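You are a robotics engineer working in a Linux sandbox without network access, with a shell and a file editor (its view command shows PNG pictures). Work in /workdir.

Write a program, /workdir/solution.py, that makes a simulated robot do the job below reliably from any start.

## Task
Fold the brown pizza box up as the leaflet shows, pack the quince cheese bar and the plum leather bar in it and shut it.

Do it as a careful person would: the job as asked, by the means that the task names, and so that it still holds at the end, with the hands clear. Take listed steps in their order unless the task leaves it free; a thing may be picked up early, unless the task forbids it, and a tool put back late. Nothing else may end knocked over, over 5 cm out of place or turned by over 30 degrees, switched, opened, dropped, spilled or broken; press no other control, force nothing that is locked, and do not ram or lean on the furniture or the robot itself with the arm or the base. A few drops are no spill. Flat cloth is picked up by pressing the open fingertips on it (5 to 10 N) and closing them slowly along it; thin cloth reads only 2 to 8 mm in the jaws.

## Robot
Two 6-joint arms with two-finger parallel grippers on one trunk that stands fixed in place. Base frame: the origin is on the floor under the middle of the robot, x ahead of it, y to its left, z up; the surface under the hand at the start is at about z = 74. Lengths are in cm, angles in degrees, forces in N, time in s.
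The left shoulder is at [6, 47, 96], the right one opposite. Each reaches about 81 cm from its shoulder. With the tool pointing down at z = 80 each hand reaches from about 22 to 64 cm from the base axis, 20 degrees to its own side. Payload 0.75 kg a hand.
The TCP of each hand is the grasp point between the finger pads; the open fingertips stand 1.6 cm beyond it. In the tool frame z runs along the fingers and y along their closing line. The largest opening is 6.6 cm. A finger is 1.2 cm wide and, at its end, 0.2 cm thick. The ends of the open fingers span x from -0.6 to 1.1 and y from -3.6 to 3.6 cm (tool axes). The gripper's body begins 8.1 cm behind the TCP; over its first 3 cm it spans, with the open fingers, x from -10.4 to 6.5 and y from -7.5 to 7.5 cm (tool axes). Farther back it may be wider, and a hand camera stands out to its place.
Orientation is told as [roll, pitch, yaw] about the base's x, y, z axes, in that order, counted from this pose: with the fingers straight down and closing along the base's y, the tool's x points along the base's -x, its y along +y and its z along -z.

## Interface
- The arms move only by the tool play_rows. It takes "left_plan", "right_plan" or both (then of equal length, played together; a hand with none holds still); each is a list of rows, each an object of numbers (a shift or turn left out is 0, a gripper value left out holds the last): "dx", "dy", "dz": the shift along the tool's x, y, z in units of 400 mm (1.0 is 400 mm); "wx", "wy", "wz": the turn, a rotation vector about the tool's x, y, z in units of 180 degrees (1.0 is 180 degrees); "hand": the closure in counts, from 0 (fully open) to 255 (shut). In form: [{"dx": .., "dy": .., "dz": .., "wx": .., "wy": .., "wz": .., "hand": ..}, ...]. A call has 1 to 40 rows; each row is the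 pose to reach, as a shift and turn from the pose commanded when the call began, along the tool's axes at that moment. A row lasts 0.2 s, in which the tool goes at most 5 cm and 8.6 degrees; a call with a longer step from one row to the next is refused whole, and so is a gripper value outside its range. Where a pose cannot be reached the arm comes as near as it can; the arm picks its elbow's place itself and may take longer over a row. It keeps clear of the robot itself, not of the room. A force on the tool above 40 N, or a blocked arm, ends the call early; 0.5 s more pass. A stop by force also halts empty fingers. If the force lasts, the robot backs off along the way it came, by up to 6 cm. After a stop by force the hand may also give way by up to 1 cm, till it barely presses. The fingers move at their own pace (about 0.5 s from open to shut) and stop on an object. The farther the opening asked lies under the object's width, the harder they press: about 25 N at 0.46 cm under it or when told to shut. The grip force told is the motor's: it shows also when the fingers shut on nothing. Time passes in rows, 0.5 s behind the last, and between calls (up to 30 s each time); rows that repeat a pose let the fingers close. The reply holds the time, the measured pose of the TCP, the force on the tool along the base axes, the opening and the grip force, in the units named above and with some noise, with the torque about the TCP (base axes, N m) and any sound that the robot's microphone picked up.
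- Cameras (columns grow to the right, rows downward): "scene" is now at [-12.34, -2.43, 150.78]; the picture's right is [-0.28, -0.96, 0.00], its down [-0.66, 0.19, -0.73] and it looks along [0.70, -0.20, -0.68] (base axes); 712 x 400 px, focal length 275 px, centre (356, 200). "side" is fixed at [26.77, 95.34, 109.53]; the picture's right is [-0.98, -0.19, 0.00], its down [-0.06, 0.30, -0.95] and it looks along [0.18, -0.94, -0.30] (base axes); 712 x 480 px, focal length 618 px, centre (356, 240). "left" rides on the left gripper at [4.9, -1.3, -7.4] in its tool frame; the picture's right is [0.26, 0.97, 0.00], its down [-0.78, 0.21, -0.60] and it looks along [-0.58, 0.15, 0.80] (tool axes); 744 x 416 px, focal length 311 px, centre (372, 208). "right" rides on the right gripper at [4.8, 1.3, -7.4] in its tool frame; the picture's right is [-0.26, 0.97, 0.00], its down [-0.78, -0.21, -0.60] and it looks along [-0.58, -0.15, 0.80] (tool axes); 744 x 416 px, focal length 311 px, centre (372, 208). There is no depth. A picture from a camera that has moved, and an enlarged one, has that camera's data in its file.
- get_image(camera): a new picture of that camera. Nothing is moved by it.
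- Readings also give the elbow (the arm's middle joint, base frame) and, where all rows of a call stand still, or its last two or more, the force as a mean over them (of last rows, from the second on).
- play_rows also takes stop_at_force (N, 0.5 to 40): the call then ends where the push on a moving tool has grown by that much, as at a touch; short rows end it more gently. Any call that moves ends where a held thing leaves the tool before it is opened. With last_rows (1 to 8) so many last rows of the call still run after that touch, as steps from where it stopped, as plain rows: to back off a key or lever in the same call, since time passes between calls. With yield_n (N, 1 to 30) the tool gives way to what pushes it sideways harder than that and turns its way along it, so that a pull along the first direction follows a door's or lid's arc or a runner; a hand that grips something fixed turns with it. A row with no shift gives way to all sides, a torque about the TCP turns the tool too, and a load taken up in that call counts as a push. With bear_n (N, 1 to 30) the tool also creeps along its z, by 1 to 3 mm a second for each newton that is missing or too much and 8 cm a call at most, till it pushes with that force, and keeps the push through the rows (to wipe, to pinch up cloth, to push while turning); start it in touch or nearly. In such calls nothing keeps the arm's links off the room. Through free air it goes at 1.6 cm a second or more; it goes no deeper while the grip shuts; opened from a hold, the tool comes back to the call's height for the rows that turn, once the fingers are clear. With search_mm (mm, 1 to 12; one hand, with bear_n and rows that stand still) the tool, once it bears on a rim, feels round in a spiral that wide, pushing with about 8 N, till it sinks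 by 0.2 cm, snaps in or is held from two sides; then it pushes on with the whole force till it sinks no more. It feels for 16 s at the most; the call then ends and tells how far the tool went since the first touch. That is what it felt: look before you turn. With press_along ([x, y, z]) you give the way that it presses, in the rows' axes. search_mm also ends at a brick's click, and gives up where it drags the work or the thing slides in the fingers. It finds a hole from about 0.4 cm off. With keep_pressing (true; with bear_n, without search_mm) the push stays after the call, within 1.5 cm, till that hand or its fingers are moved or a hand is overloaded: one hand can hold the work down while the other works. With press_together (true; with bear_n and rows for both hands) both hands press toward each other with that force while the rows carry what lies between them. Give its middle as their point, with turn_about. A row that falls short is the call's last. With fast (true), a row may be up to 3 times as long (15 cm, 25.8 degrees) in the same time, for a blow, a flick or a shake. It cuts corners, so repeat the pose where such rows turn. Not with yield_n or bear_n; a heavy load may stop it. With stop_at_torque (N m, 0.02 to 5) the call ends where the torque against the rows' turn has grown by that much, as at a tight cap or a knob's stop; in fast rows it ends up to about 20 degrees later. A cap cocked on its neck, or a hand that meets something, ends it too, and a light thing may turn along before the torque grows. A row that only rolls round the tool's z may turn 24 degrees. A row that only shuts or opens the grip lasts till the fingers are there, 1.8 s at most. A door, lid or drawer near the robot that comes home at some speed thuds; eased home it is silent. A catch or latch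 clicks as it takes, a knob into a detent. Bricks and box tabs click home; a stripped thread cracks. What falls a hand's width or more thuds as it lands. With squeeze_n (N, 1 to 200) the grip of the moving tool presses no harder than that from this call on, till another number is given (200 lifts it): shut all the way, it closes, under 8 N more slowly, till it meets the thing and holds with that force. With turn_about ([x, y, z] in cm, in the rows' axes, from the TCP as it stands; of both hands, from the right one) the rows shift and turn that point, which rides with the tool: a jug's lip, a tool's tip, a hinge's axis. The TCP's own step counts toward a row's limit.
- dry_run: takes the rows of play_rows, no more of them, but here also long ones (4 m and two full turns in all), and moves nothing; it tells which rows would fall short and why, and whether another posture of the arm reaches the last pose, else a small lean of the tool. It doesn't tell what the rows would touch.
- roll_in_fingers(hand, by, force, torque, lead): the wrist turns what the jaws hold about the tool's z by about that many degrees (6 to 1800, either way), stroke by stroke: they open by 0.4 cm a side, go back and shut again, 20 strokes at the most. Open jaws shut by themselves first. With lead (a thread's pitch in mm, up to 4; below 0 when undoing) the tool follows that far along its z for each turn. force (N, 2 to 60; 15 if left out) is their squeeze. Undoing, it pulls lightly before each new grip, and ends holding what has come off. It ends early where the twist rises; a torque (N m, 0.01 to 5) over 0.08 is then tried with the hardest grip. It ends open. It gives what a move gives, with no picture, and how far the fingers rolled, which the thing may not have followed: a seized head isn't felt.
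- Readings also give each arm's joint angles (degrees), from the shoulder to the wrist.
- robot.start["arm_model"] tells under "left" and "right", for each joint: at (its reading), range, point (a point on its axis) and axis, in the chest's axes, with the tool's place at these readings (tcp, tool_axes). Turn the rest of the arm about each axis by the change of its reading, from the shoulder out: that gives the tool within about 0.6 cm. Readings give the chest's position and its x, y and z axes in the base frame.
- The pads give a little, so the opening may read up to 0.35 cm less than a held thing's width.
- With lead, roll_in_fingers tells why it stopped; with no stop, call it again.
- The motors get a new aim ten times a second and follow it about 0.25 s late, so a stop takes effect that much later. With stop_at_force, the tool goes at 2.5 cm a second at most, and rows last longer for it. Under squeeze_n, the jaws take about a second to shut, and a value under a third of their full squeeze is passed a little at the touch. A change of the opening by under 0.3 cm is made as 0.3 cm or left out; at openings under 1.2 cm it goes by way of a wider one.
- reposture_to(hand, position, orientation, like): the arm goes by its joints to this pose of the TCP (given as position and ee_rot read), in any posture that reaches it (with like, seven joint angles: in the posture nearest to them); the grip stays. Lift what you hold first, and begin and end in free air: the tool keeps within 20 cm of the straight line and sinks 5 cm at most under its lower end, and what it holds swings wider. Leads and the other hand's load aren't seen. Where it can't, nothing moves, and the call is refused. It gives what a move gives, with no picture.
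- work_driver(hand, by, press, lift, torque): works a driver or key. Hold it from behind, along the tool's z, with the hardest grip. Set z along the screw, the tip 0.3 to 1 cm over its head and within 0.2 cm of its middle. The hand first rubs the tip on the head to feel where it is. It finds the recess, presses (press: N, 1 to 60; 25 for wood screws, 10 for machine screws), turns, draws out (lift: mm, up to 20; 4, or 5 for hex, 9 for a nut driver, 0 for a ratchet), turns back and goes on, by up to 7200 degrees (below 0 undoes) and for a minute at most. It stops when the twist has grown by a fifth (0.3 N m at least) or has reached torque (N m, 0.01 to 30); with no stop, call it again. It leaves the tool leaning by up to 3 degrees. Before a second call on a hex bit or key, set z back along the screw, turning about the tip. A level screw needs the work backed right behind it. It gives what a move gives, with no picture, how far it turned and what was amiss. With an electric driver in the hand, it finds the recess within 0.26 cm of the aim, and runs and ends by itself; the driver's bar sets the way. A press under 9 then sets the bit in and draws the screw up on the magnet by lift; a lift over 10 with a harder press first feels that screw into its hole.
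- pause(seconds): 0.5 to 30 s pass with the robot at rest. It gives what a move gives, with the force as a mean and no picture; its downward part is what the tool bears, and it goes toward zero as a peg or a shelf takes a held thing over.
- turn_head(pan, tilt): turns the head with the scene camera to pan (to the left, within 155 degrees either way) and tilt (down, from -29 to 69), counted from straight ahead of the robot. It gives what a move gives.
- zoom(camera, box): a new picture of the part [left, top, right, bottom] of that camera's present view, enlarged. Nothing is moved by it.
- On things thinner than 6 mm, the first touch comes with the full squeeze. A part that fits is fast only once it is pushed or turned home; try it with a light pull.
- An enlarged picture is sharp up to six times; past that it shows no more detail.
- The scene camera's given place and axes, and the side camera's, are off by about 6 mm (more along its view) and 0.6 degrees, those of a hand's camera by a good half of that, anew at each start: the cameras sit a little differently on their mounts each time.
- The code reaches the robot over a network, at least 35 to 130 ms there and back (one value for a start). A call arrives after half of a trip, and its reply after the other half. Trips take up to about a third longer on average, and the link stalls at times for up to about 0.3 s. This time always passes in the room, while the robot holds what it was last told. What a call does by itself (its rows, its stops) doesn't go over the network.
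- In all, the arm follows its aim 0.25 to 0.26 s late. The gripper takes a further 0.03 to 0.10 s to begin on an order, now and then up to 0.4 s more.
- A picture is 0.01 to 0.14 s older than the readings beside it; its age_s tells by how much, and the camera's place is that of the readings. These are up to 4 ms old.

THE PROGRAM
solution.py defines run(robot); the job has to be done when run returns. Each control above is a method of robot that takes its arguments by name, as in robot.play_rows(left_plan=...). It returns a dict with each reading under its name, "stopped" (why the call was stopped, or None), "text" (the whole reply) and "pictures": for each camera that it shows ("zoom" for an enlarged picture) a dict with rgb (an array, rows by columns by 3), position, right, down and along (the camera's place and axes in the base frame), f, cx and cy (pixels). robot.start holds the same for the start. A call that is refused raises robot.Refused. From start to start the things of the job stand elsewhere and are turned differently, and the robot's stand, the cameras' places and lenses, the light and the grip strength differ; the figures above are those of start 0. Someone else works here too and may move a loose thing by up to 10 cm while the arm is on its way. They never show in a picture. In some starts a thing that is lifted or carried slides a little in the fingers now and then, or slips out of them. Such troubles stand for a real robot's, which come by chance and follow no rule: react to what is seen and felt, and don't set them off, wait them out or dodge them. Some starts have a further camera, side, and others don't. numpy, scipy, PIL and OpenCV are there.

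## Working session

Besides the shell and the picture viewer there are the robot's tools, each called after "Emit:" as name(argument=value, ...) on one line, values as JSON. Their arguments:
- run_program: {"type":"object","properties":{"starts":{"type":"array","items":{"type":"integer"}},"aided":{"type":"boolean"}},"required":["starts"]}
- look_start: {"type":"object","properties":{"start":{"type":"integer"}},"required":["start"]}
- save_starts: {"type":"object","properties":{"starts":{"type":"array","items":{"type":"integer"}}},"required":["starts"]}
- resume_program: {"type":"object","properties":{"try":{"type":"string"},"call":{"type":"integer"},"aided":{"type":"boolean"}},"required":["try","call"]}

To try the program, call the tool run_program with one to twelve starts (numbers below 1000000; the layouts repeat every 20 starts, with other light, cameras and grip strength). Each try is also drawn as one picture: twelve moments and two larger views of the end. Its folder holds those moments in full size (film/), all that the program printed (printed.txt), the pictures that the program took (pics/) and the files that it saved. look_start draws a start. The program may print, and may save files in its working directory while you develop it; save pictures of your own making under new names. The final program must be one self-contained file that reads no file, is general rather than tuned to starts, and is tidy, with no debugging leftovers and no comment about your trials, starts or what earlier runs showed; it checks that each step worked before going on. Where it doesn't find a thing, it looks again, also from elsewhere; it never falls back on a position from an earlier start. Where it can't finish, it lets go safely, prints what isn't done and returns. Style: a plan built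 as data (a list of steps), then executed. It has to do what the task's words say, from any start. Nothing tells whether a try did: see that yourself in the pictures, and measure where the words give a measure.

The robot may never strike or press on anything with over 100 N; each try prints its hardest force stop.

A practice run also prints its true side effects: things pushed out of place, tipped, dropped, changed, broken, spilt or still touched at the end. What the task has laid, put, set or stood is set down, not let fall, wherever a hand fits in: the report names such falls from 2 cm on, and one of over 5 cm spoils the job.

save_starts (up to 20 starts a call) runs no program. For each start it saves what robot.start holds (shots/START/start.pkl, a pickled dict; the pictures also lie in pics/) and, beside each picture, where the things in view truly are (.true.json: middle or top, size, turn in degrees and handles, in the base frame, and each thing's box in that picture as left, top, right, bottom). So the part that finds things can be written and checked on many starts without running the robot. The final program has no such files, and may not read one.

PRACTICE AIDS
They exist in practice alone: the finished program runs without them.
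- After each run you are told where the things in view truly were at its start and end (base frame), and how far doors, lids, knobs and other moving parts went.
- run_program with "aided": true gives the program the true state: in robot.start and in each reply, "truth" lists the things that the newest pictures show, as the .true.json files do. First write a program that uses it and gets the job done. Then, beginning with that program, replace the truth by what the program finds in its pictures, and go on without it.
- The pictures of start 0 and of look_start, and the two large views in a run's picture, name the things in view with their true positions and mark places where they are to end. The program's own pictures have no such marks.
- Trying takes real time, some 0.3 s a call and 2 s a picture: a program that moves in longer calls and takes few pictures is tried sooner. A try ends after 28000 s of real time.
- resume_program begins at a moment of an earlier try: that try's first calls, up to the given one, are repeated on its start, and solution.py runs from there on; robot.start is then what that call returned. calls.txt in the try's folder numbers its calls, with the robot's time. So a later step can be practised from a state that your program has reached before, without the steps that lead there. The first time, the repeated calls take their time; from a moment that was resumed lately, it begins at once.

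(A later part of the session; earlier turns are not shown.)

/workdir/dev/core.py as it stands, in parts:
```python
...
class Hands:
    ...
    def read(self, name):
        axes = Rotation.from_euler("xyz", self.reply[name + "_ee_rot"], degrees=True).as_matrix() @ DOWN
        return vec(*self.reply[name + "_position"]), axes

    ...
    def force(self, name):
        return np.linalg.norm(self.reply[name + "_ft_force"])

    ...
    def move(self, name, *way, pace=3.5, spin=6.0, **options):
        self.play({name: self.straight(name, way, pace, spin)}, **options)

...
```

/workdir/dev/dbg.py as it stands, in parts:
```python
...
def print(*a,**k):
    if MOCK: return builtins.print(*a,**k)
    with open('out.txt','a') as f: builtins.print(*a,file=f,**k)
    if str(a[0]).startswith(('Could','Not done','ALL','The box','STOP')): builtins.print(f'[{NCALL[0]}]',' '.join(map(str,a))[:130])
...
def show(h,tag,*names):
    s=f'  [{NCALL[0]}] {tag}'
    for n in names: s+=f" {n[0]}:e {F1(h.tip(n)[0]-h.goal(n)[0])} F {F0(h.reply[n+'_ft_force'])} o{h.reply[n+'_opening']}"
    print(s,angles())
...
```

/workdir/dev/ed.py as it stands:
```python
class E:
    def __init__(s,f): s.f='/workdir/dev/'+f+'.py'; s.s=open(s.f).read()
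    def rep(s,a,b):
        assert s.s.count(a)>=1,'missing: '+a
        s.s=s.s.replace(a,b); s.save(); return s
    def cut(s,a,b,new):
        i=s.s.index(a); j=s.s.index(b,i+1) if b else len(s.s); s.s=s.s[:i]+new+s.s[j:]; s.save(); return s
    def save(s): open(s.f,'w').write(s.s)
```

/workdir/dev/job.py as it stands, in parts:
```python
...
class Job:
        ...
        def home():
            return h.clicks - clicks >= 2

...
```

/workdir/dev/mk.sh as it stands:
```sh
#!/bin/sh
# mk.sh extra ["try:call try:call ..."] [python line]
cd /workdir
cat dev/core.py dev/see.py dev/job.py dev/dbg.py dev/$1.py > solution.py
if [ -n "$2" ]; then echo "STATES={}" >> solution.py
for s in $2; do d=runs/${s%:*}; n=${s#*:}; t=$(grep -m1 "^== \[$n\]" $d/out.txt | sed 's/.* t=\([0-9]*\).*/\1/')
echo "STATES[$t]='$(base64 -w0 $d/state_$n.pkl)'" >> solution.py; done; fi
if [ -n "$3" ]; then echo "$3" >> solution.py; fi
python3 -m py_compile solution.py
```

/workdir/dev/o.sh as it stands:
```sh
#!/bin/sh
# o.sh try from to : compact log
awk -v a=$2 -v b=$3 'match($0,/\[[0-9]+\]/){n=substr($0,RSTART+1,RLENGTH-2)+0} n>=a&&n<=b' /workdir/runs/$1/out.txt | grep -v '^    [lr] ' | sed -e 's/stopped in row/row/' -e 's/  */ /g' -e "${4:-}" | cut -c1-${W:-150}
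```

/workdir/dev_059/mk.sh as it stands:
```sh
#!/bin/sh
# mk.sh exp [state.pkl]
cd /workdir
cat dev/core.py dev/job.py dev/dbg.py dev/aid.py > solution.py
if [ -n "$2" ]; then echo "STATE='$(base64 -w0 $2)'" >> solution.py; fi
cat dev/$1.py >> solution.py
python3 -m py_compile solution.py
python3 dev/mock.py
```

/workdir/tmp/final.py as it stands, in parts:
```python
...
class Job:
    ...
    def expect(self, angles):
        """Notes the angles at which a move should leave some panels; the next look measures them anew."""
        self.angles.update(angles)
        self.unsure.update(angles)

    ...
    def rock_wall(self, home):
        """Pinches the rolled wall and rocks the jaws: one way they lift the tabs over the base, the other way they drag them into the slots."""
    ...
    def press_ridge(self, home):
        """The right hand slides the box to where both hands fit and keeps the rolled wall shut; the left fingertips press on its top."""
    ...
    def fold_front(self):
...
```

```bash
cd /workdir; for d in runs/085_* runs/092_* runs/094_* runs/081_*; do python3 - $d <<'E'
import sys,re
L=open(sys.argv[1]+'/out.txt').read().split('\n')
g=lambda l,k:(re.search(r'\b'+k+r'=(\d+)',l.split('|')[-1]) or [0,'-'])[1]
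r=[l for l in L if l.startswith('==') and 'roll the' in l]
ri=[l for l in L if ' risen ' in l]; tu=[l for l in L if ' tucked ' in l]
cr=[(('N' if ' r:e' in l else 'F')+g(l,'NS' if ' r:e' in l else 'FaS')) for l in L if 'crushed' in l]
if ri and tu: print(sys.argv[1][5:].replace('start',''),' '.join(cr).ljust(20),'| sides',g(r[0],'FaS'),g(r[0],'NS'),'ears',g(r[0],'FFE'),g(r[0],'NFE'),'IW',g(r[0],'IW'),'| risen',re.search(r'r:e (\S+) F (\S+)',ri[0]).group(1,2),'FW',g(ri[0],'FW'),'WT',g(ri[0],'WT'),'IW',g(ri[0],'IW'),'E',g(ri[0],'FFE'),g(ri[0],'NFE'),'| tuck',g(tu[0],'WT'),g(tu[0],'IW'))
E
done | tr -d "'()"; W=150 sh dev/o.sh 094_start101 330 400 | grep -E "crushed|look|==" | tail -12
```

```text
085_41 F151 N150            | sides 86 85 ears 93 93 IW 16 | risen 0.1,-0.1,0.2, -4,-5,10 FW 90 WT 70 IW 45 E 93 93 | tuck 96 58
085_43 F153 N152            | sides 88 89 ears 93 93 IW 17 | risen 0.6,-0.1,-0.0, -6,-6,7 FW 87 WT 88 IW 36 E 89 89 | tuck 97 56
085_46 F154 N150            | sides 88 86 ears 93 92 IW 14 | risen -0.0,-0.3,-0.0, -5,-6,10 FW 89 WT 96 IW 31 E 91 91 | tuck 97 57
085_47 F154 N150            | sides 89 85 ears 93 93 IW 15 | risen 0.3,-0.1,-0.0, -5,-6,7 FW 87 WT 84 IW 38 E 90 89 | tuck 97 56
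085_48 F152 N150            | sides 87 85 ears 93 93 IW 14 | risen 0.2,-0.0,0.2, -4,-5,8 FW 86 WT 75 IW 39 E 90 91 | tuck 96 57
085_49 F154 N150            | sides 89 86 ears 92 93 IW 15 | risen 0.3,-0.2,0.1, -6,-6,8 FW 87 WT 81 IW 39 E 90 89 | tuck 96 58
085_51 F151 N151            | sides 86 87 ears 93 92 IW 15 | risen 0.3,0.1,0.0, 1,-1,10 FW 88 WT 80 IW 39 E 91 91 | tuck 97 58
085_52 F151 N150            | sides 86 85 ears 92 92 IW 15 | risen 0.3,0.3,0.5, -6,-6,10 FW 91 WT 63 IW 45 E 96 96 | tuck 96 56
085_55 F153 N150            | sides 88 85 ears 93 93 IW 16 | risen 0.3,0.0,-0.1, -6,-6,6 FW 88 WT 82 IW 41 E 90 90 | tuck 97 55
085_56 F151 N150            | sides 86 84 ears 93 92 IW 12 | risen 0.3,0.2,0.3, -4,-5,7 FW 87 WT 72 IW 43 E 89 90 | tuck 88 64
085_57 F153 N150            | sides 88 86 ears 93 93 IW 14 | risen 0.2,-0.1,0.2, -5,-4,8 FW 86 WT 82 IW 36 E 89 89 | tuck 97 54
092_60 F150 N153            | sides 86 87 ears 93 93 IW 16 | risen 0.4,-0.3,-0.1, -7,-6,9 FW 88 WT 93 IW 34 E 90 90 | tuck 97 55
092_62 F151 N150            | sides 86 85 ears 92 92 IW 14 | risen 0.3,0.2,0.6, -7,-6,14 FW 91 WT 62 IW 43 E 98 96 | tuck 92 62
092_64 F150 F152 N150       | sides 89 84 ears 92 92 IW 15 | risen 0.4,-0.1,0.1, -1,-1,8 FW 89 WT 78 IW 41 E 92 92 | tuck 97 54
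092_65 F153 N153            | sides 88 88 ears 93 93 IW 15 | risen 0.2,-0.3,0.2, -6,-6,8 FW 86 WT 86 IW 36 E 89 89 | tuck 97 57
092_67 F151 N150            | sides 86 87 ears 93 93 IW 15 | risen 0.2,-0.1,0.2, -4,-5,8 FW 87 WT 78 IW 40 E 90 89 | tuck 97 54
092_70 F151 N150            | sides 86 85 ears 93 93 IW 14 | risen 0.3,0.1,0.5, -5,-5,10 FW 88 WT 67 IW 38 E 93 94 | tuck 92 61
092_73 F154 N151            | sides 88 85 ears 92 92 IW 16 | risen 0.3,-0.2,0.2, -5,-7,8 FW 87 WT 79 IW 39 E 91 89 | tuck 97 54
092_74 F152 N150            | sides 87 86 ears 92 92 IW 16 | risen 0.6,-0.0,0.2, -6,-7,8 FW 87 WT 78 IW 38 E 89 90 | tuck 97 56
092_76 F150 F153 N150       | sides 88 85 ears 92 92 IW 15 | risen 0.5,0.0,0.1, -5,-7,8 FW 87 WT 79 IW 39 E 91 89 | tuck 97 55
092_77 F153 N150            | sides 87 87 ears 93 91 IW 16 | risen 0.3,-0.1,0.0, -3,-3,8 FW 87 WT 84 IW 37 E 89 89 | tuck 97 55
092_78 F151 N150            | sides 86 87 ears 92 93 IW 16 | risen 0.5,0.1,0.2, -5,-7,7 FW 88 WT 74 IW 39 E 92 92 | tuck 97 55
092_79 F154 N149            | sides 88 84 ears 93 92 IW 14 | risen 0.3,0.3,0.2, -4,-4,9 FW 90 WT 67 IW 46 E 93 94 | tuck 97 55
094_101 F151 N150            | sides 87 87 ears 93 92 IW 16 | risen 0.4,0.2,0.8, -5,-7,16 FW 91 WT 33 IW 71 E 104 94 | tuck 36 107
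094_108 F151 N150            | sides 86 86 ears 92 92 IW 14 | risen 0.1,0.0,0.3, -5,-4,9 FW 87 WT 73 IW 42 E 90 90 | tuck 96 55
094_115 F153 N150            | sides 88 86 ears 93 93 IW 17 | risen 0.4,-0.2,-0.2, -6,-7,7 FW 88 WT 90 IW 37 E 89 89 | tuck 97 56
081_20 F148 N150            | sides 83 86 ears 93 92 IW 15 | risen 0.2,0.2,0.7, -6,-5,12 FW 91 WT 55 IW 49 E 96 98 | tuck 68 86
081_22 F151 N150            | sides 86 85 ears 92 92 IW 15 | risen 0.4,-0.1,-0.0, -4,-6,9 FW 88 WT 68 IW 58 E 90 90 | tuck 89 66
081_25 F150 N153            | sides 85 88 ears 92 93 IW 14 | risen 0.3,0.0,-0.0, -6,-6,7 FW 87 WT 83 IW 38 E 89 90 | tuck 96 56
081_27 F150 N150            | sides 84 86 ears 93 92 IW 22 | risen 0.3,-0.1,-0.2, -5,-6,7 FW 89 WT 12 IW 123 E 90 90 | tuck 18 130
081_30 F151 N152            | sides 86 88 ears 93 93 IW 12 | risen 0.3,-0.2,0.1, -6,-6,7 FW 86 WT 84 IW 33 E 89 90 | tuck 97 54
081_32 F148 N150            | sides 83 86 ears 93 93 IW 10 | risen 0.4,0.1,0.8, -10,-12,20 FW 91 WT 54 IW 48 E 97 104 | tuck 64 92
081_33 F150 N150            | sides 86 86 ears 92 92 IW 15 | risen 0.3,0.0,0.1, -1,-2,8 FW 88 WT 83 IW 38 E 90 90 | tuck 96 58
081_34 F151 N150            | sides 86 87 ears 93 93 IW 14 | risen 0.2,0.0,-0.1, -5,-7,8 FW 88 WT 81 IW 42 E 91 91 | tuck 97 54
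081_36 F148 N150            | sides 83 86 ears 93 93 IW 14 | risen 0.4,0.2,0.7, -7,-7,15 FW 91 WT 52 IW 55 E 96 98 | tuck 53 100
081_37 F148 N150            | sides 83 86 ears 93 92 IW 14 | risen 0.4,0.4,0.7, -6,-7,13 FW 91 WT 54 IW 50 E 97 101 | tuck 64 91
081_38 F151 N153            | sides 86 86 ears 93 92 IW 14 | risen 0.1,-0.1,0.4, -5,-6,10 FW 86 WT 77 IW 36 E 92 89 | tuck 97 54
 [338] look 39.0,-3.9,9.1 err -0.0,0.2,0.1 mis 0.000 NS=22
== [338] fold the near side up t=597 | FBE=-17 FFE=-17 FaS=85 NS=22 @39.3,-4.2 9 t0
 [352] look 39.6,-3.9,9.2 err 0.0,0.2,0.2 mis 0.000 NS=35
== [352] fold the near side up t=626 | FBE=-17 FFE=-17 FaS=85 NS=35 @39.9,-4.1 9 t0
 [366] look 40.3,-3.8,8.6 err 0.0,0.2,0.2 mis 0.000 NS=50
== [366] fold the near side up t=656 | FBE=-17 FFE=-17 FaS=85 NS=50 @40.6,-4.1 8 t0
 [378] look 40.8,-3.7,9.1 err -0.0,0.2,0.2 mis 0.000 NS=68(74)
== [378] fold the near side up t=687 | FBE=-17 FFE=-17 FaS=85 NS=74 @41.1,-3.9 9 t0
 [389] look 39.5,-5.4,7.7 err 0.0,0.2,0.2 mis 0.000 NS=69(74)
 [400] crushed 0 a149 t39 r:e 0.9,-1.0,-0.5 F -8,-1,23 o0.0 | FBE=-17 FFE=-17 FaS=85 NBE=-31 NFE=-30 NS=150 @39.8,-5.6 7 t0
```

```bash
cd /workdir; for d in runs/085_* runs/092_* runs/094_*; do python3 - $d <<'E'
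import sys,re
L=open(sys.argv[1]+'/out.txt').read().split('\n')
out=[]
for i,l in enumerate(L):
    if 'crushed' in l and ' l:e' in l:
        k=[m for m in L[i:] if ' look ' in m][0]
        n=[m for m in L[i:] if m.startswith('==')][0]
        out.append(re.search(r'crushed (\S+ \S+ \S+) l:e (\S+) F (\S+)',l).expand(r'\1 F\3')+' max'+re.search(r'FaS=(\d+)',l)[1]+' seen '+re.search(r'FaS=(\d+)',k)[1]+' true '+re.search(r'FaS=(\d+)',n)[1])
print(sys.argv[1][5:].replace('start',''),' || '.join(out))
E
done; python3 - <<'E'
import sys; sys.path.insert(0,'/workdir/dev')
from ed import E
E('job').rep('''        for step in press:
            if not home():
                h.move("left", step, step, pace=0.5)
                show(h, "ridge", "left", "right")
''','''        for step in press:
            if h.force("left") < 33:
                h.move("left", step, step, pace=0.5)
                show(h, "ridge", "left", "right")
''').rep("for force in range(0, 31, 6)]","for force in range(0, 41, 4)]")
E
sh dev/mk.sh plain "094_start101:579"
```

```text
085_41 0 a152 t43 F8,-2,20 max151 seen 86 true 85
085_43 0 a153 t43 F11,-10,19 max153 seen 89 true 87
085_44 0 a153 t43 F11,-10,19 max151 seen 85 true 85 || 0 a153 t43 F11,-9,14 max152 seen 89 true 88
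085_46 0 a154 t43 F11,-6,21 max154 seen 89 true 88
085_47 0 a154 t42 F12,-10,20 max154 seen 89 true 88
085_48 0 a152 t43 F10,-9,22 max152 seen 87 true 86
085_49 0 a154 t42 F11,-8,22 max154 seen 89 true 88
085_51 0 a152 t43 F10,-6,20 max151 seen 87 true 85
085_52 0 a152 t43 F10,-5,20 max151 seen 86 true 85
085_55 0 a153 t43 F11,-6,20 max153 seen 89 true 87
085_56 0 a153 t43 F10,-7,17 max151 seen 87 true 85
085_57 0 a154 t43 F11,-10,20 max153 seen 88 true 87
092_60 0 a152 t44 F9,-4,19 max150 seen 86 true 85
092_62 0 a152 t43 F10,-1,22 max151 seen 87 true 85
092_64 0 a152 t43 F9,-4,18 max150 seen 85 true 84 || 0 a153 t43 F11,-9,15 max152 seen 89 true 88
092_65 0 a154 t43 F10,-7,20 max153 seen 88 true 87
092_67 0 a152 t43 F13,-9,22 max151 seen 87 true 86
092_70 0 a152 t43 F9,-0,22 max151 seen 86 true 85
092_73 0 a154 t43 F11,-9,20 max154 seen 88 true 88
092_74 0 a152 t42 F8,-1,22 max152 seen 87 true 86
092_76 0 a152 t43 F8,-5,22 max150 seen 85 true 85 || 0 a154 t43 F8,-3,15 max153 seen 89 true 88
092_77 0 a154 t43 F8,0,22 max153 seen 88 true 87
092_78 0 a152 t43 F8,0,22 max151 seen 87 true 85
092_79 0 a154 t42 F11,-9,22 max154 seen 88 true 88
094_101 0 a152 t43 F11,-6,22 max151 seen 87 true 86
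094_108 0 a152 t43 F8,-2,21 max151 seen 86 true 85
094_115 0 a154 t43 F9,-4,20 max153 seen 89 true 88
```

Emit:
resume_program(try="094_start101", call=579, aided=true)

```text
start 101: the program ran to its end; ended at 1621 s after 250 calls; force stops 1, the hardest at 40 N; side effects: none; picture: runs/095_start101/film.png
truly, at the start (base frame, cm): brown pizza box middle [28.3, 23.7, 74.1], turned 15.0 degrees; quince cheese bar middle [32.9, -3.7, 74.8], turned -55.0 degrees; brown pizza box inside top [28.2, 23.9, 74.3], turned 15.0 degrees; plum leather bar middle [44.8, -9.4, 74.8], turned 150.0 degrees; brown pizza box right back ear middle [36.1, 37.4, 74.1], turned to 0.0 degrees (shut 90.0, open 0.0); brown pizza box inner wall middle [32.9, 6.3, 74.1], turned to -0.0 degrees (shut 90.0, open 0.0); brown pizza box right lid wing middle [32.0, 48.5, 74.1], turned to 0.0 degrees (shut 90.0, open 0.0); brown pizza box wall top middle [32.1, 9.4, 74.1], turned to -0.0 degrees (shut 90.0, open 0.0); brown pizza box right side middle [39.0, 26.6, 74.1], turned to -0.0 degrees (shut 90.0, open 0.0); brown pizza box front wall middle [31.3, 12.5, 74.1], turned to -0.0 degrees (shut 90.0, open 0.0); brown pizza box back wall middle [25.3, 34.9, 74.1], turned to -0.0 degrees (shut 90.0, open 0.0); brown pizza box lid middle [22.5, 45.6, 74.1], turned to -0.0 degrees (shut 90.0, open 0.0); brown pizza box right front ear middle [41.9, 15.7, 74.1], turned to -0.0 degrees (shut 90.0, open 0.0); brown pizza box left front ear middle [20.5, 10.0, 74.1], turned to -0.0 degrees (shut 90.0, open 0.0); brown pizza box lid flap middle [19.8, 55.8, 74.1], turned to 0.0 degrees (shut 90.0, open 0.0); pizza box leaflet middle [66.3, 21.5, 87.3], turned -87.0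 degrees
truly, at the end (base frame, cm): brown pizza box middle [36.1, -12.7, 74.1], turned 4.0 degrees; quince cheese bar middle [39.3, -12.0, 75.1], turned 6.0 degrees; brown pizza box inside top [36.1, -12.5, 74.3], turned 4.0 degrees; plum leather bar middle [33.5, -12.8, 75.1], turned -176.0 degrees; brown pizza box wall top middle [36.7, -21.0, 80.0], turned to 74.0 degrees (shut 90.0, open 0.0); brown pizza box left front ear middle [31.5, -21.4, 77.1], turned to 89.6 degrees (shut 90.0, open 0.0); brown pizza box front wall middle [36.8, -21.3, 77.1], turned to 89.7 degrees (shut 90.0, open 0.0); brown pizza box inner wall middle [36.7, -20.6, 77.3], turned to 105.0 degrees (shut 90.0, open 0.0); brown pizza box lid flap middle [36.7, -20.2, 77.4], turned to 87.6 degrees (shut 90.0, open 0.0); brown pizza box right front ear middle [42.0, -20.6, 77.1], turned to 89.6 degrees (shut 90.0, open 0.0); brown pizza box lid middle [36.1, -12.0, 79.9], turned to 92.3 degrees (shut 90.0, open 0.0); brown pizza box left lid wing middle [28.7, -12.9, 77.7], turned to 97.1 degrees (shut 90.0, open 0.0); brown pizza box left side middle [28.0, -13.3, 77.1], turned to 89.6 degrees (shut 90.0, open 0.0); brown pizza box right lid wing middle [43.5, -11.7, 77.7], turned to 95.4 degrees (shut 90.0, open 0.0); brown pizza box right side middle [44.3, -12.0, 77.1], turned to 89.6 degrees (shut 90.0, open 0.0); brown pizza box left back ear middle [30.3, -4.8, 77.1], turned to 91.5 degrees (shut 90.0, open 0.0)
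truly, parts that move: brown pizza box right back ear turns from 90 (shut) to 0 (open) degrees: 0 at the start, -34.8 to 172 on the way, 91.9 at the end; brown pizza box inner wall turns from 90 (shut) to 0 (open) degrees: -0 at the start, -0 to 123.8 on the way, 105 at the end; brown pizza box right lid wing turns from 90 (shut) to 0 (open) degrees: 0 at the start, 0 to 172 on the way, 95.4 at the end; brown pizza box wall top turns from 90 (shut) to 0 (open) degrees: -0 at the start, -0.3 to 84.4 on the way, 74 at the end; brown pizza box right side turns from 90 (shut) to 0 (open) degrees: -0 at the start, -0 to 151.3 on the way, 89.6 at the end; brown pizza box front wall turns from 90 (shut) to 0 (open) degrees: -0 at the start, -4.5 to 91.2 on the way, 89.7 at the end; brown pizza box back wall turns from 90 (shut) to 0 (open) degrees: -0 at the start, -2.5 to 90.5 on the way, 88 at the end; brown pizza box lid turns from 90 (shut) to 0 (open) degrees: -0 at the start, -1.7 to 92.4 on the way, 92.3 at the end
[829] ALL DONE | BW=88 FBE=92 FFE=90 FLW=95 FaS=90 FW=90 IW=105 L=92 LF=88 NBE=92 NFE=90 NLW=97 NS=90 WT=74 @36.1,-12.7 4 t0
```

```bash
cd /workdir; W=200 sh dev/o.sh 095_start101 600 830 | sed 's/FBE=[0-9]* //; s/NBE=[0-9]* //; s/FFE=[0-9]* //; s/NFE=[0-9]* //; s/FaS=[0-9]* //; s/NS=[0-9]* //' | grep -E "ridge|pressed|taken|TEXT|==" | cut -c1-150
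```

```text
 [627] ridge l:e 0.0,0.0,-0.1 F -6,15,5 o0.0 r:e 0.0,0.1,0.2 F -6,-7,4 o1.01 | FW=90 IW=119 WT=59 @36.9,1.4 2 t0
 [628] ridge l:e -0.0,0.0,-0.1 F 3,-9,11 o0.0 r:e 0.0,0.1,0.2 F -5,-6,3 o0.99 | FW=90 IW=119 WT=60 @36.9,1.4 2 t0
 [629] TEXT row 2 (right hand): the held thing left
 [631] ridge l:e -0.0,0.1,-0.0 F -1,6,14 o0.0 r:e -0.0,0.0,0.1 F -11,-11,3 o0.94 | FW=90 IW=113 WT=67 @36.9,1.4 1 t0
 [632] ridge l:e -0.0,0.1,-0.0 F 1,0,17 o0.0 r:e -0.0,0.0,0.1 F -11,-11,2 o0.94 | FW=90 IW=108 WT=72 @36.9,1.4 1 t0
 [633] ridge l:e -0.0,0.1,-0.0 F 1,2,21 o0.0 r:e -0.0,0.1,0.1 F -10,-10,2 o0.94 | FW=90 IW=102 WT=78 @36.9,1.4 1 t0
 [634] TEXT None heard: click, click
 [634] ridge l:e -0.0,0.2,0.0 F -1,10,24 o0.0 r:e -0.0,0.1,0.1 F -9,-9,2 o0.94 | FW=90 IW=101 WT=80 @36.9,1.4 1 t0
 [635] ridge l:e -0.1,0.1,0.0 F 8,-14,33 o0.0 r:e -0.0,0.1,0.1 F -9,-8,2 o0.94 | FW=90 IW=98 WT=83 @36.9,1.4 1 t0
 [638] pressed r:e -0.1,-0.0,0.2 F 11,14,-6 o1.85 | FW=90 IW=96 WT=83 @36.9,1.3 1 t0
== [641] fold the back wall up t=1223 | FW=90 IW=96 WT=83 @36.9,1.3 1 t0
 [647] taken r:e 0.1,0.0,0.2 F 0,-1,6 o0.84 | FW=90 IW=97 WT=83 @36.9,1.4 1 t0
== [658] fold the near wing t=1268 | BW=14 FW=90 IW=99 LF=10 WT=81 @36.6,1.5 1 t0
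 [662] taken r:e -0.0,-0.0,0.0 F 0,0,7 o0.84 | BW=13 FW=90 IW=100 LF=10 WT=81 @36.6,1.5 1 t0
 [671] taken r:e -0.2,-0.1,-0.2 F -5,-5,4 o0.84 | BW=13 FW=90 IW=101 LF=10 WT=79 @38.3,-14.6 -5 t0
== [689] fold the near wing t=1340 | BW=9 FW=90 IW=101 LF=10 NLW=93 WT=78 @39.8,-15.2 -2 t0
 [694] taken r:e 0.0,0.2,0.1 F 2,2,7 o0.84 | BW=9 FW=90 IW=102 LF=10 NLW=93 WT=78 @39.8,-14.9 -2 t0
== [713] fold the far wing t=1390 | BW=9 FW=90 IW=102 LF=10 NLW=98 WT=77 @39.8,-15.4 -2 t0
 [720] taken r:e 0.1,-0.1,0.2 F 1,1,6 o0.84 | BW=9 FW=90 IW=103 LF=10 NLW=98 WT=77 @39.8,-15.3 -2 t0
 [730] taken r:e 0.2,0.3,0.0 F -2,-1,7 o0.84 | BW=9 FW=90 IW=104 LF=10 NLW=98 WT=76 @35.7,-11.7 6 t0
== [749] fold the flap t=1463 | BW=9 FLW=96 FW=90 IW=104 LF=10 NLW=98 WT=75 @35.6,-12.4 5 t0
 [755] taken r:e 0.1,-0.0,-0.0 F 4,2,4 o0.82 | BW=9 FLW=96 FW=90 IW=105 LF=10 NLW=98 WT=75 @35.6,-12.3 5 t0
== [775] pack the quince cheese bar t=1512 | BW=9 FLW=96 FW=90 IW=104 LF=74 NLW=98 WT=75 @35.9,-12.7 5 t0
== [789] pack the plum leather bar t=1538 | BW=9 FLW=96 FW=90 IW=104 LF=74 NLW=98 WT=75 @35.9,-12.7 5 t0
== [802] shut the lid t=1566 | BW=9 FLW=96 FW=90 IW=104 LF=74 NLW=98 WT=75 @36.0,-12.6 5 t0
 [809] taken r:e -0.0,-0.0,-0.0 F -6,-5,4 o0.82 | BW=9 FLW=96 FW=90 IW=106 LF=74 NLW=98 WT=75 @35.9,-12.5 5 t0
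```

```bash
cd /workdir; export OMP_NUM_THREADS=1 OPENBLAS_NUM_THREADS=1; python3 - <<'E'
import sys; sys.path.insert(0,'/workdir/dev')
from ed import E
j=E('job')
j.rep('{"far side": 85.5,','{"far side": 87.5,')
j.rep('def press_ridge(self, home):','def press_ridge(self):')
j.rep('''        for step in press:
            if h.force("left") < 33:
                h.move("left", step, step, pace=0.5)
                show(h, "ridge", "left", "right")
''','''        with suppress(Failed):
            for step in press:
                if h.force("left") < 33:
                    h.move("left", step, step, pace=0.5)
                    show(h, "ridge", "left", "right")
''')
j.rep('''        for seat in (self.rock_wall, self.press_ridge, self.rock_wall):
            if not self.locked:
                seat(home)
                self.locked = home()
        if self.locked:
            self.expect({"front wall": 90, "wall top": 80, "inner wall": 101})
''','''        try:
            self.rock_wall(home)
            if not home():
                self.press_ridge()
            if not home():
                self.rock_wall(home)
        finally:
            self.locked = home()
            if self.locked:
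                self.expect({"front wall": 90, "wall top": 80, "inner wall": 101})
''')
j.rep('''    def fold_front(self):
''','''    def fold_front(self):
        """Rolls the front wall over the ears; it is locked once both tabs are heard to click."""
''')
E
grep -n "ridge\|home\|clicks" dev/mock.py; sh dev/mk.sh plain; timeout 400 python3 dev/mock.py 1 6 2>&1 | tail -8 | cut -c1-150; python3 dev/final.py; python3 -m py_compile solution.py; grep -n "print(\|open(\|#" solution.py | grep -v "# ----" | cut -c1-170; md5sum solution.py; cp solution.py tmp/final_a.py
```

```text
83:wrap('carry',carried); wrap('press_ridge',lambda job,*a:setattr(job.hands,'clicks',job.hands.clicks+2))
1 plays 552 p [ 56. -12.  90.] q [ 56. -25.  90.] ok
   MOCK: roll the front wall ov hands 1.2 apart in play 368
   MOCK: roll the front wall ov hands 0.3 apart in play 369
6 plays 551 q [ 32. -44.   0.] q [ 38. -11.  96.] ok
   MOCK: roll the front wall ov hands 1.2 apart in play 355
   MOCK: roll the front wall ov hands 0.3 apart in play 356
unused global _
undefined set() 1792 lines
414:# Its frame: u across it, away from the robot; v from the front wall toward the lid.
627:# The mix of red, green and blue in which each bar stands out, and the level that parts it from all else.
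834:STEEP = 55  # from this angle on, a side is pushed over by its top edge
836:# front wall, wall top, inner wall, fingertip's place on the inner wall, tilt, other fingertip's gap, push forward and down
987:# Where the box has to lie (x, y, yaw) for the arms to reach each fold, and how far off it may be.
1358:            # The head sees the far side face on from 30 to 50 degrees; a stroke bears too low a guess, but not too high a one.
1781:            print(f"Could not {step.what} at this go: {trouble}")
1790:            print("Not done: " + "; ".join(later.what for later in PLAN[k:] if later is not CLEAR))
1792:    print("The box is folded, packed and shut.")
129e3b83c06319e7c90897dd6f7acc5d  solution.py
```

Emit:
run_program(starts=[80,81,82,83,85,86,88,89,91,92,94,99])

```text
start 80: the program ran to its end; ended at 1309 s after 682 calls; force stops 0; side effects: none; picture: runs/096_start80/film.png
truly, at the start (base frame, cm): brown pizza box middle [42.2, 10.4, 74.1], turned -10.0 degrees; quince cheese bar middle [37.3, -24.0, 74.8], turned -64.0 degrees; brown pizza box inside top [42.2, 10.5, 74.3], turned -10.0 degrees; plum leather bar middle [63.2, -18.3, 74.8], turned -99.0 degrees; brown pizza box left side middle [31.3, 12.3, 74.1], turned to -0.0 degrees (shut 90.0, open 0.0); brown pizza box left front ear middle [29.3, 1.3, 74.1], turned to -0.0 degrees (shut 90.0, open 0.0); brown pizza box left back ear middle [33.3, 23.4, 74.1], turned to 0.0 degrees (shut 90.0, open 0.0); brown pizza box front wall middle [40.1, -1.0, 74.1], turned to -0.0 degrees (shut 90.0, open 0.0); brown pizza box back wall middle [44.2, 21.8, 74.1], turned to -0.0 degrees (shut 90.0, open 0.0); brown pizza box wall top middle [39.5, -4.2, 74.1], turned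 to -0.0 degrees (shut 90.0, open 0.0); brown pizza box inner wall middle [39.0, -7.4, 74.1], turned to -0.0 degrees (shut 90.0, open 0.0); brown pizza box right side middle [53.1, 8.4, 74.1], turned to -0.0 degrees (shut 90.0, open 0.0); brown pizza box right front ear middle [51.0, -2.7, 74.1], turned to -0.0 degrees (shut 90.0, open 0.0); brown pizza box right back ear middle [55.0, 19.5, 74.1], turned to 0.0 degrees (shut 90.0, open 0.0); brown pizza box left lid wing middle [36.5, 34.8, 74.1], turned to 0.0 degrees (shut 90.0, open 0.0); brown pizza box lid middle [46.2, 32.6, 74.1], turned to 0.0 degrees (shut 90.0, open 0.0)
truly, at the end (base frame, cm): brown pizza box middle [35.3, -13.2, 74.1], turned 4.0 degrees; quince cheese bar middle [38.6, -12.6, 75.1], turned 2.0 degrees; brown pizza box inside top [35.2, -13.0, 74.3], turned 4.0 degrees; plum leather bar middle [32.4, -12.4, 75.1], turned 180.0 degrees; brown pizza box wall top middle [35.8, -21.5, 80.0], turned to 83.4 degrees (shut 90.0, open 0.0); brown pizza box left front ear middle [30.6, -21.9, 77.1], turned to 89.6 degrees (shut 90.0, open 0.0); brown pizza box front wall middle [35.8, -21.8, 77.1], turned to 89.6 degrees (shut 90.0, open 0.0); brown pizza box inner wall middle [35.8, -21.1, 77.2], turned to 95.9 degrees (shut 90.0, open 0.0); brown pizza box lid flap middle [35.8, -20.7, 77.4], turned to 87.6 degrees (shut 90.0, open 0.0); brown pizza box right front ear middle [41.0, -21.1, 77.1], turned to 89.6 degrees (shut 90.0, open 0.0); brown pizza box lid middle [35.2, -12.5, 79.9], turned to 92.2 degrees (shut 90.0, open 0.0); brown pizza box left lid wing middle [27.8, -13.3, 77.7], turned to 96.4 degrees (shut 90.0, open 0.0); brown pizza box left side middle [27.1, -13.7, 77.1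], turned to 89.5 degrees (shut 90.0, open 0.0); brown pizza box right lid wing middle [42.8, -12.3, 77.7], turned to 93.5 degrees (shut 90.0, open 0.0); brown pizza box right side middle [43.4, -12.6, 77.1], turned to 89.5 degrees (shut 90.0, open 0.0); brown pizza box left back ear middle [29.5, -5.3, 77.1], turned to 91.3 degrees (shut 90.0, open 0.0)
truly, parts that move: brown pizza box left side turns from 90 (shut) to 0 (open) degrees: -0 at the start, -0 to 150.9 on the way, 89.5 at the end; brown pizza box left front ear turns from 90 (shut) to 0 (open) degrees: -0 at the start, -32.4 to 172 on the way, 89.6 at the end; brown pizza box left back ear turns from 90 (shut) to 0 (open) degrees: 0 at the start, -32.6 to 172 on the way, 91.3 at the end; brown pizza box front wall turns from 90 (shut) to 0 (open) degrees: -0 at the start, -2.6 to 90.4 on the way, 89.6 at the end; brown pizza box back wall turns from 90 (shut) to 0 (open) degrees: -0 at the start, -2.5 to 90.5 on the way, 88 at the end; brown pizza box wall top turns from 90 (shut) to 0 (open) degrees: -0 at the start, -0.3 to 97.1 on the way, 83.4 at the end; brown pizza box inner wall turns from 90 (shut) to 0 (open) degrees: -0 at the start, -0 to 108.6 on the way, 95.9 at the end; brown pizza box right side turns from 90 (shut) to 0 (open) degrees: -0 at the start, -0 to 151.3 on the way, 89.5 at the end
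The box is folded, packed and shut.

start 81: the program ran to its end; ended at 1178 s after 611 calls; force stops 0; side effects: none; picture: runs/096_start81/film.png
truly, at the start (base frame, cm): brown pizza box middle [28.3, 23.7, 74.1], turned 15.0 degrees; quince cheese bar middle [32.9, -3.7, 74.8], turned -55.0 degrees; brown pizza box inside top [28.2, 23.9, 74.3], turned 15.0 degrees; plum leather bar middle [44.8, -9.4, 74.8], turned 150.0 degrees; brown pizza box right back ear middle [36.1, 37.4, 74.1], turned to 0.0 degrees (shut 90.0, open 0.0); brown pizza box right lid wing middle [32.0, 48.5, 74.1], turned to 0.0 degrees (shut 90.0, open 0.0); brown pizza box right side middle [39.0, 26.6, 74.1], turned to -0.0 degrees (shut 90.0, open 0.0); brown pizza box back wall middle [25.3, 34.9, 74.1], turned to -0.0 degrees (shut 90.0, open 0.0); brown pizza box lid middle [22.5, 45.6, 74.1], turned to -0.0 degrees (shut 90.0, open 0.0); brown pizza box inner wall middle [32.9, 6.3, 74.1], turned to -0.0 degrees (shut 90.0, open 0.0); brown pizza box wall top middle [32.1, 9.4, 74.1], turned to -0.0 degrees (shut 90.0, open 0.0); brown pizza box front wall middle [31.3, 12.5, 74.1], turned to -0.0 degrees (shut 90.0, open 0.0); brown pizza box left front ear middle [20.5, 10.0, 74.1], turned to -0.0 degrees (shut 90.0, open 0.0); brown pizza box lid flap middle [19.8, 55.8, 74.1], turned to 0.0 degrees (shut 90.0, open 0.0); brown pizza box right front ear middle [41.9, 15.7, 74.1], turned to -0.0 degrees (shut 90.0, open 0.0); brown pizza box left back ear middle [14.7, 31.8, 74.1], turned to 0.0 degrees (shut 90.0, open 0.0)
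truly, at the end (base frame, cm): brown pizza box middle [35.5, -13.1, 74.1], turned 4.0 degrees; quince cheese bar middle [38.6, -12.1, 75.1], turned 5.0 degrees; brown pizza box inside top [35.5, -12.9, 74.3], turned 4.0 degrees; plum leather bar middle [32.7, -13.2, 75.1], turned -176.0 degrees; brown pizza box wall top middle [36.1, -21.4, 80.0], turned to 81.8 degrees (shut 90.0, open 0.0); brown pizza box left front ear middle [30.8, -21.8, 77.1], turned to 89.6 degrees (shut 90.0, open 0.0); brown pizza box front wall middle [36.1, -21.8, 77.1], turned to 89.6 degrees (shut 90.0, open 0.0); brown pizza box inner wall middle [36.0, -21.1, 77.2], turned to 97.4 degrees (shut 90.0, open 0.0); brown pizza box lid flap middle [36.0, -20.6, 77.2], turned to 86.8 degrees (shut 90.0, open 0.0); brown pizza box right front ear middle [41.3, -21.1, 77.1], turned to 89.6 degrees (shut 90.0, open 0.0); brown pizza box lid middle [35.5, -12.4, 79.8], turned to 93.1 degrees (shut 90.0, open 0.0); brown pizza box left lid wing middle [27.9, -13.2, 77.5], turned to 92.2 degrees (shut 90.0, open 0.0); brown pizza box left side middle [27.4, -13.6, 77.1], turned to 89.6 degrees (shut 90.0, open 0.0); brown pizza box right lid wing middle [43.0, -12.2, 77.5], turned to 94.9 degrees (shut 90.0, open 0.0); brown pizza box right side middle [43.7, -12.6, 77.1], turned to 89.6 degrees (shut 90.0, open 0.0); brown pizza box left back ear middle [29.8, -5.1, 77.1], turned to 90.3 degrees (shut 90.0, open 0.0)
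truly, parts that move: brown pizza box right back ear turns from 90 (shut) to 0 (open) degrees: 0 at the start, -42.3 to 172 on the way, 91.8 at the end; brown pizza box right lid wing turns from 90 (shut) to 0 (open) degrees: 0 at the start, 0 to 172 on the way, 94.9 at the end; brown pizza box right side turns from 90 (shut) to 0 (open) degrees: -0 at the start, -0 to 153.2 on the way, 89.6 at the end; brown pizza box back wall turns from 90 (shut) to 0 (open) degrees: -0 at the start, -2.4 to 90.5 on the way, 87.9 at the end; brown pizza box lid turns from 90 (shut) to 0 (open) degrees: -0 at the start, -1.6 to 93.1 on the way, 93.1 at the end; brown pizza box inner wall turns from 90 (shut) to 0 (open) degrees: -0 at the start, -0 to 108.4 on the way, 97.4 at the end; brown pizza box wall top turns from 90 (shut) to 0 (open) degrees: -0 at the start, -0.3 to 96.3 on the way, 81.8 at the end; brown pizza box front wall turns from 90 (shut) to 0 (open) degrees: -0 at the start, -2.7 to 90.5 on the way, 89.6 at the end
The box is folded, packed and shut.

start 82: the program ran to its end; ended at 1207 s after 642 calls; force stops 0; side effects: none; picture: runs/096_start82/film.png
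truly, at the start (base frame, cm): brown pizza box middle [43.5, 22.1, 74.1], turned 16.0 degrees; quince cheese bar middle [33.9, -9.5, 74.8], turned -86.0 degrees; brown pizza box inside top [43.4, 22.2, 74.3], turned 16.0 degrees; plum leather bar middle [47.1, -7.2, 74.8], turned 124.0 degrees; brown pizza box left side middle [32.8, 19.1, 74.1], turned to -0.0 degrees (shut 90.0, open 0.0); brown pizza box left front ear middle [35.9, 8.2, 74.1], turned to -0.0 degrees (shut 90.0, open 0.0); brown pizza box inner wall middle [48.3, 4.7, 74.1], turned to -0.0 degrees (shut 90.0, open 0.0); brown pizza box left back ear middle [29.8, 29.9, 74.1], turned to 0.0 degrees (shut 90.0, open 0.0); brown pizza box wall top middle [47.5, 7.8, 74.1], turned to -0.0 degrees (shut 90.0, open 0.0); brown pizza box front wall middle [46.6, 10.9, 74.1], turned to -0.0 degrees (shut 90.0, open 0.0); brown pizza box back wall middle [40.3, 33.2, 74.1], turned to -0.0 degrees (shut 90.0, open 0.0); brown pizza box left lid wing middle [27.7, 41.5, 74.1], turned to 0.0 degrees (shut 90.0, open 0.0); brown pizza box right side middle [54.1, 25.1, 74.1], turned to -0.0 degrees (shut 90.0, open 0.0); brown pizza box lid middle [37.4, 43.9, 74.1], turned to 0.0 degrees (shut 90.0, open 0.0); brown pizza box right front ear middle [57.2, 14.2, 74.1], turned to -0.0 degrees (shut 90.0, open 0.0); brown pizza box right back ear middle [51.1, 35.9, 74.1], turned to 0.0 degrees (shut 90.0, open 0.0)
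truly, at the end (base frame, cm): brown pizza box middle [35.8, -12.3, 74.1], turned 4.0 degrees; quince cheese bar middle [39.2, -11.7, 75.1], turned 6.0 degrees; plum leather bar middle [33.0, -12.3, 75.1], turned -176.0 degrees; brown pizza box wall top middle [36.4, -20.6, 80.0], turned to 83.9 degrees (shut 90.0, open 0.0); brown pizza box left front ear middle [31.2, -21.0, 77.1], turned to 89.6 degrees (shut 90.0, open 0.0); brown pizza box front wall middle [36.4, -20.9, 77.1], turned to 89.5 degrees (shut 90.0, open 0.0); brown pizza box inner wall middle [36.4, -20.2, 77.2], turned to 95.4 degrees (shut 90.0, open 0.0); brown pizza box lid flap middle [36.3, -19.8, 77.5], turned to 87.6 degrees (shut 90.0, open 0.0); brown pizza box right front ear middle [41.6, -20.2, 77.1], turned to 89.6 degrees (shut 90.0, open 0.0); brown pizza box lid middle [35.7, -11.6, 79.9], turned to 92.2 degrees (shut 90.0, open 0.0); brown pizza box left lid wing middle [28.2, -12.5, 77.7], turned to 92.0 degrees (shut 90.0, open 0.0); brown pizza box left side middle [27.6, -12.9, 77.1], turned to 89.6 degrees (shut 90.0, open 0.0); brown pizza box right lid wing middle [43.2, -11.4, 77.7], turned to 95.5 degrees (shut 90.0, open 0.0); brown pizza box right side middle [43.9, -11.7, 77.1], turned to 89.6 degrees (shut 90.0, open 0.0); brown pizza box left back ear middle [30.0, -4.4, 77.1], turned to 90.8 degrees (shut 90.0, open 0.0); pizza box leaflet middle [68.7, 35.2, 87.3], turned -88.0 degrees
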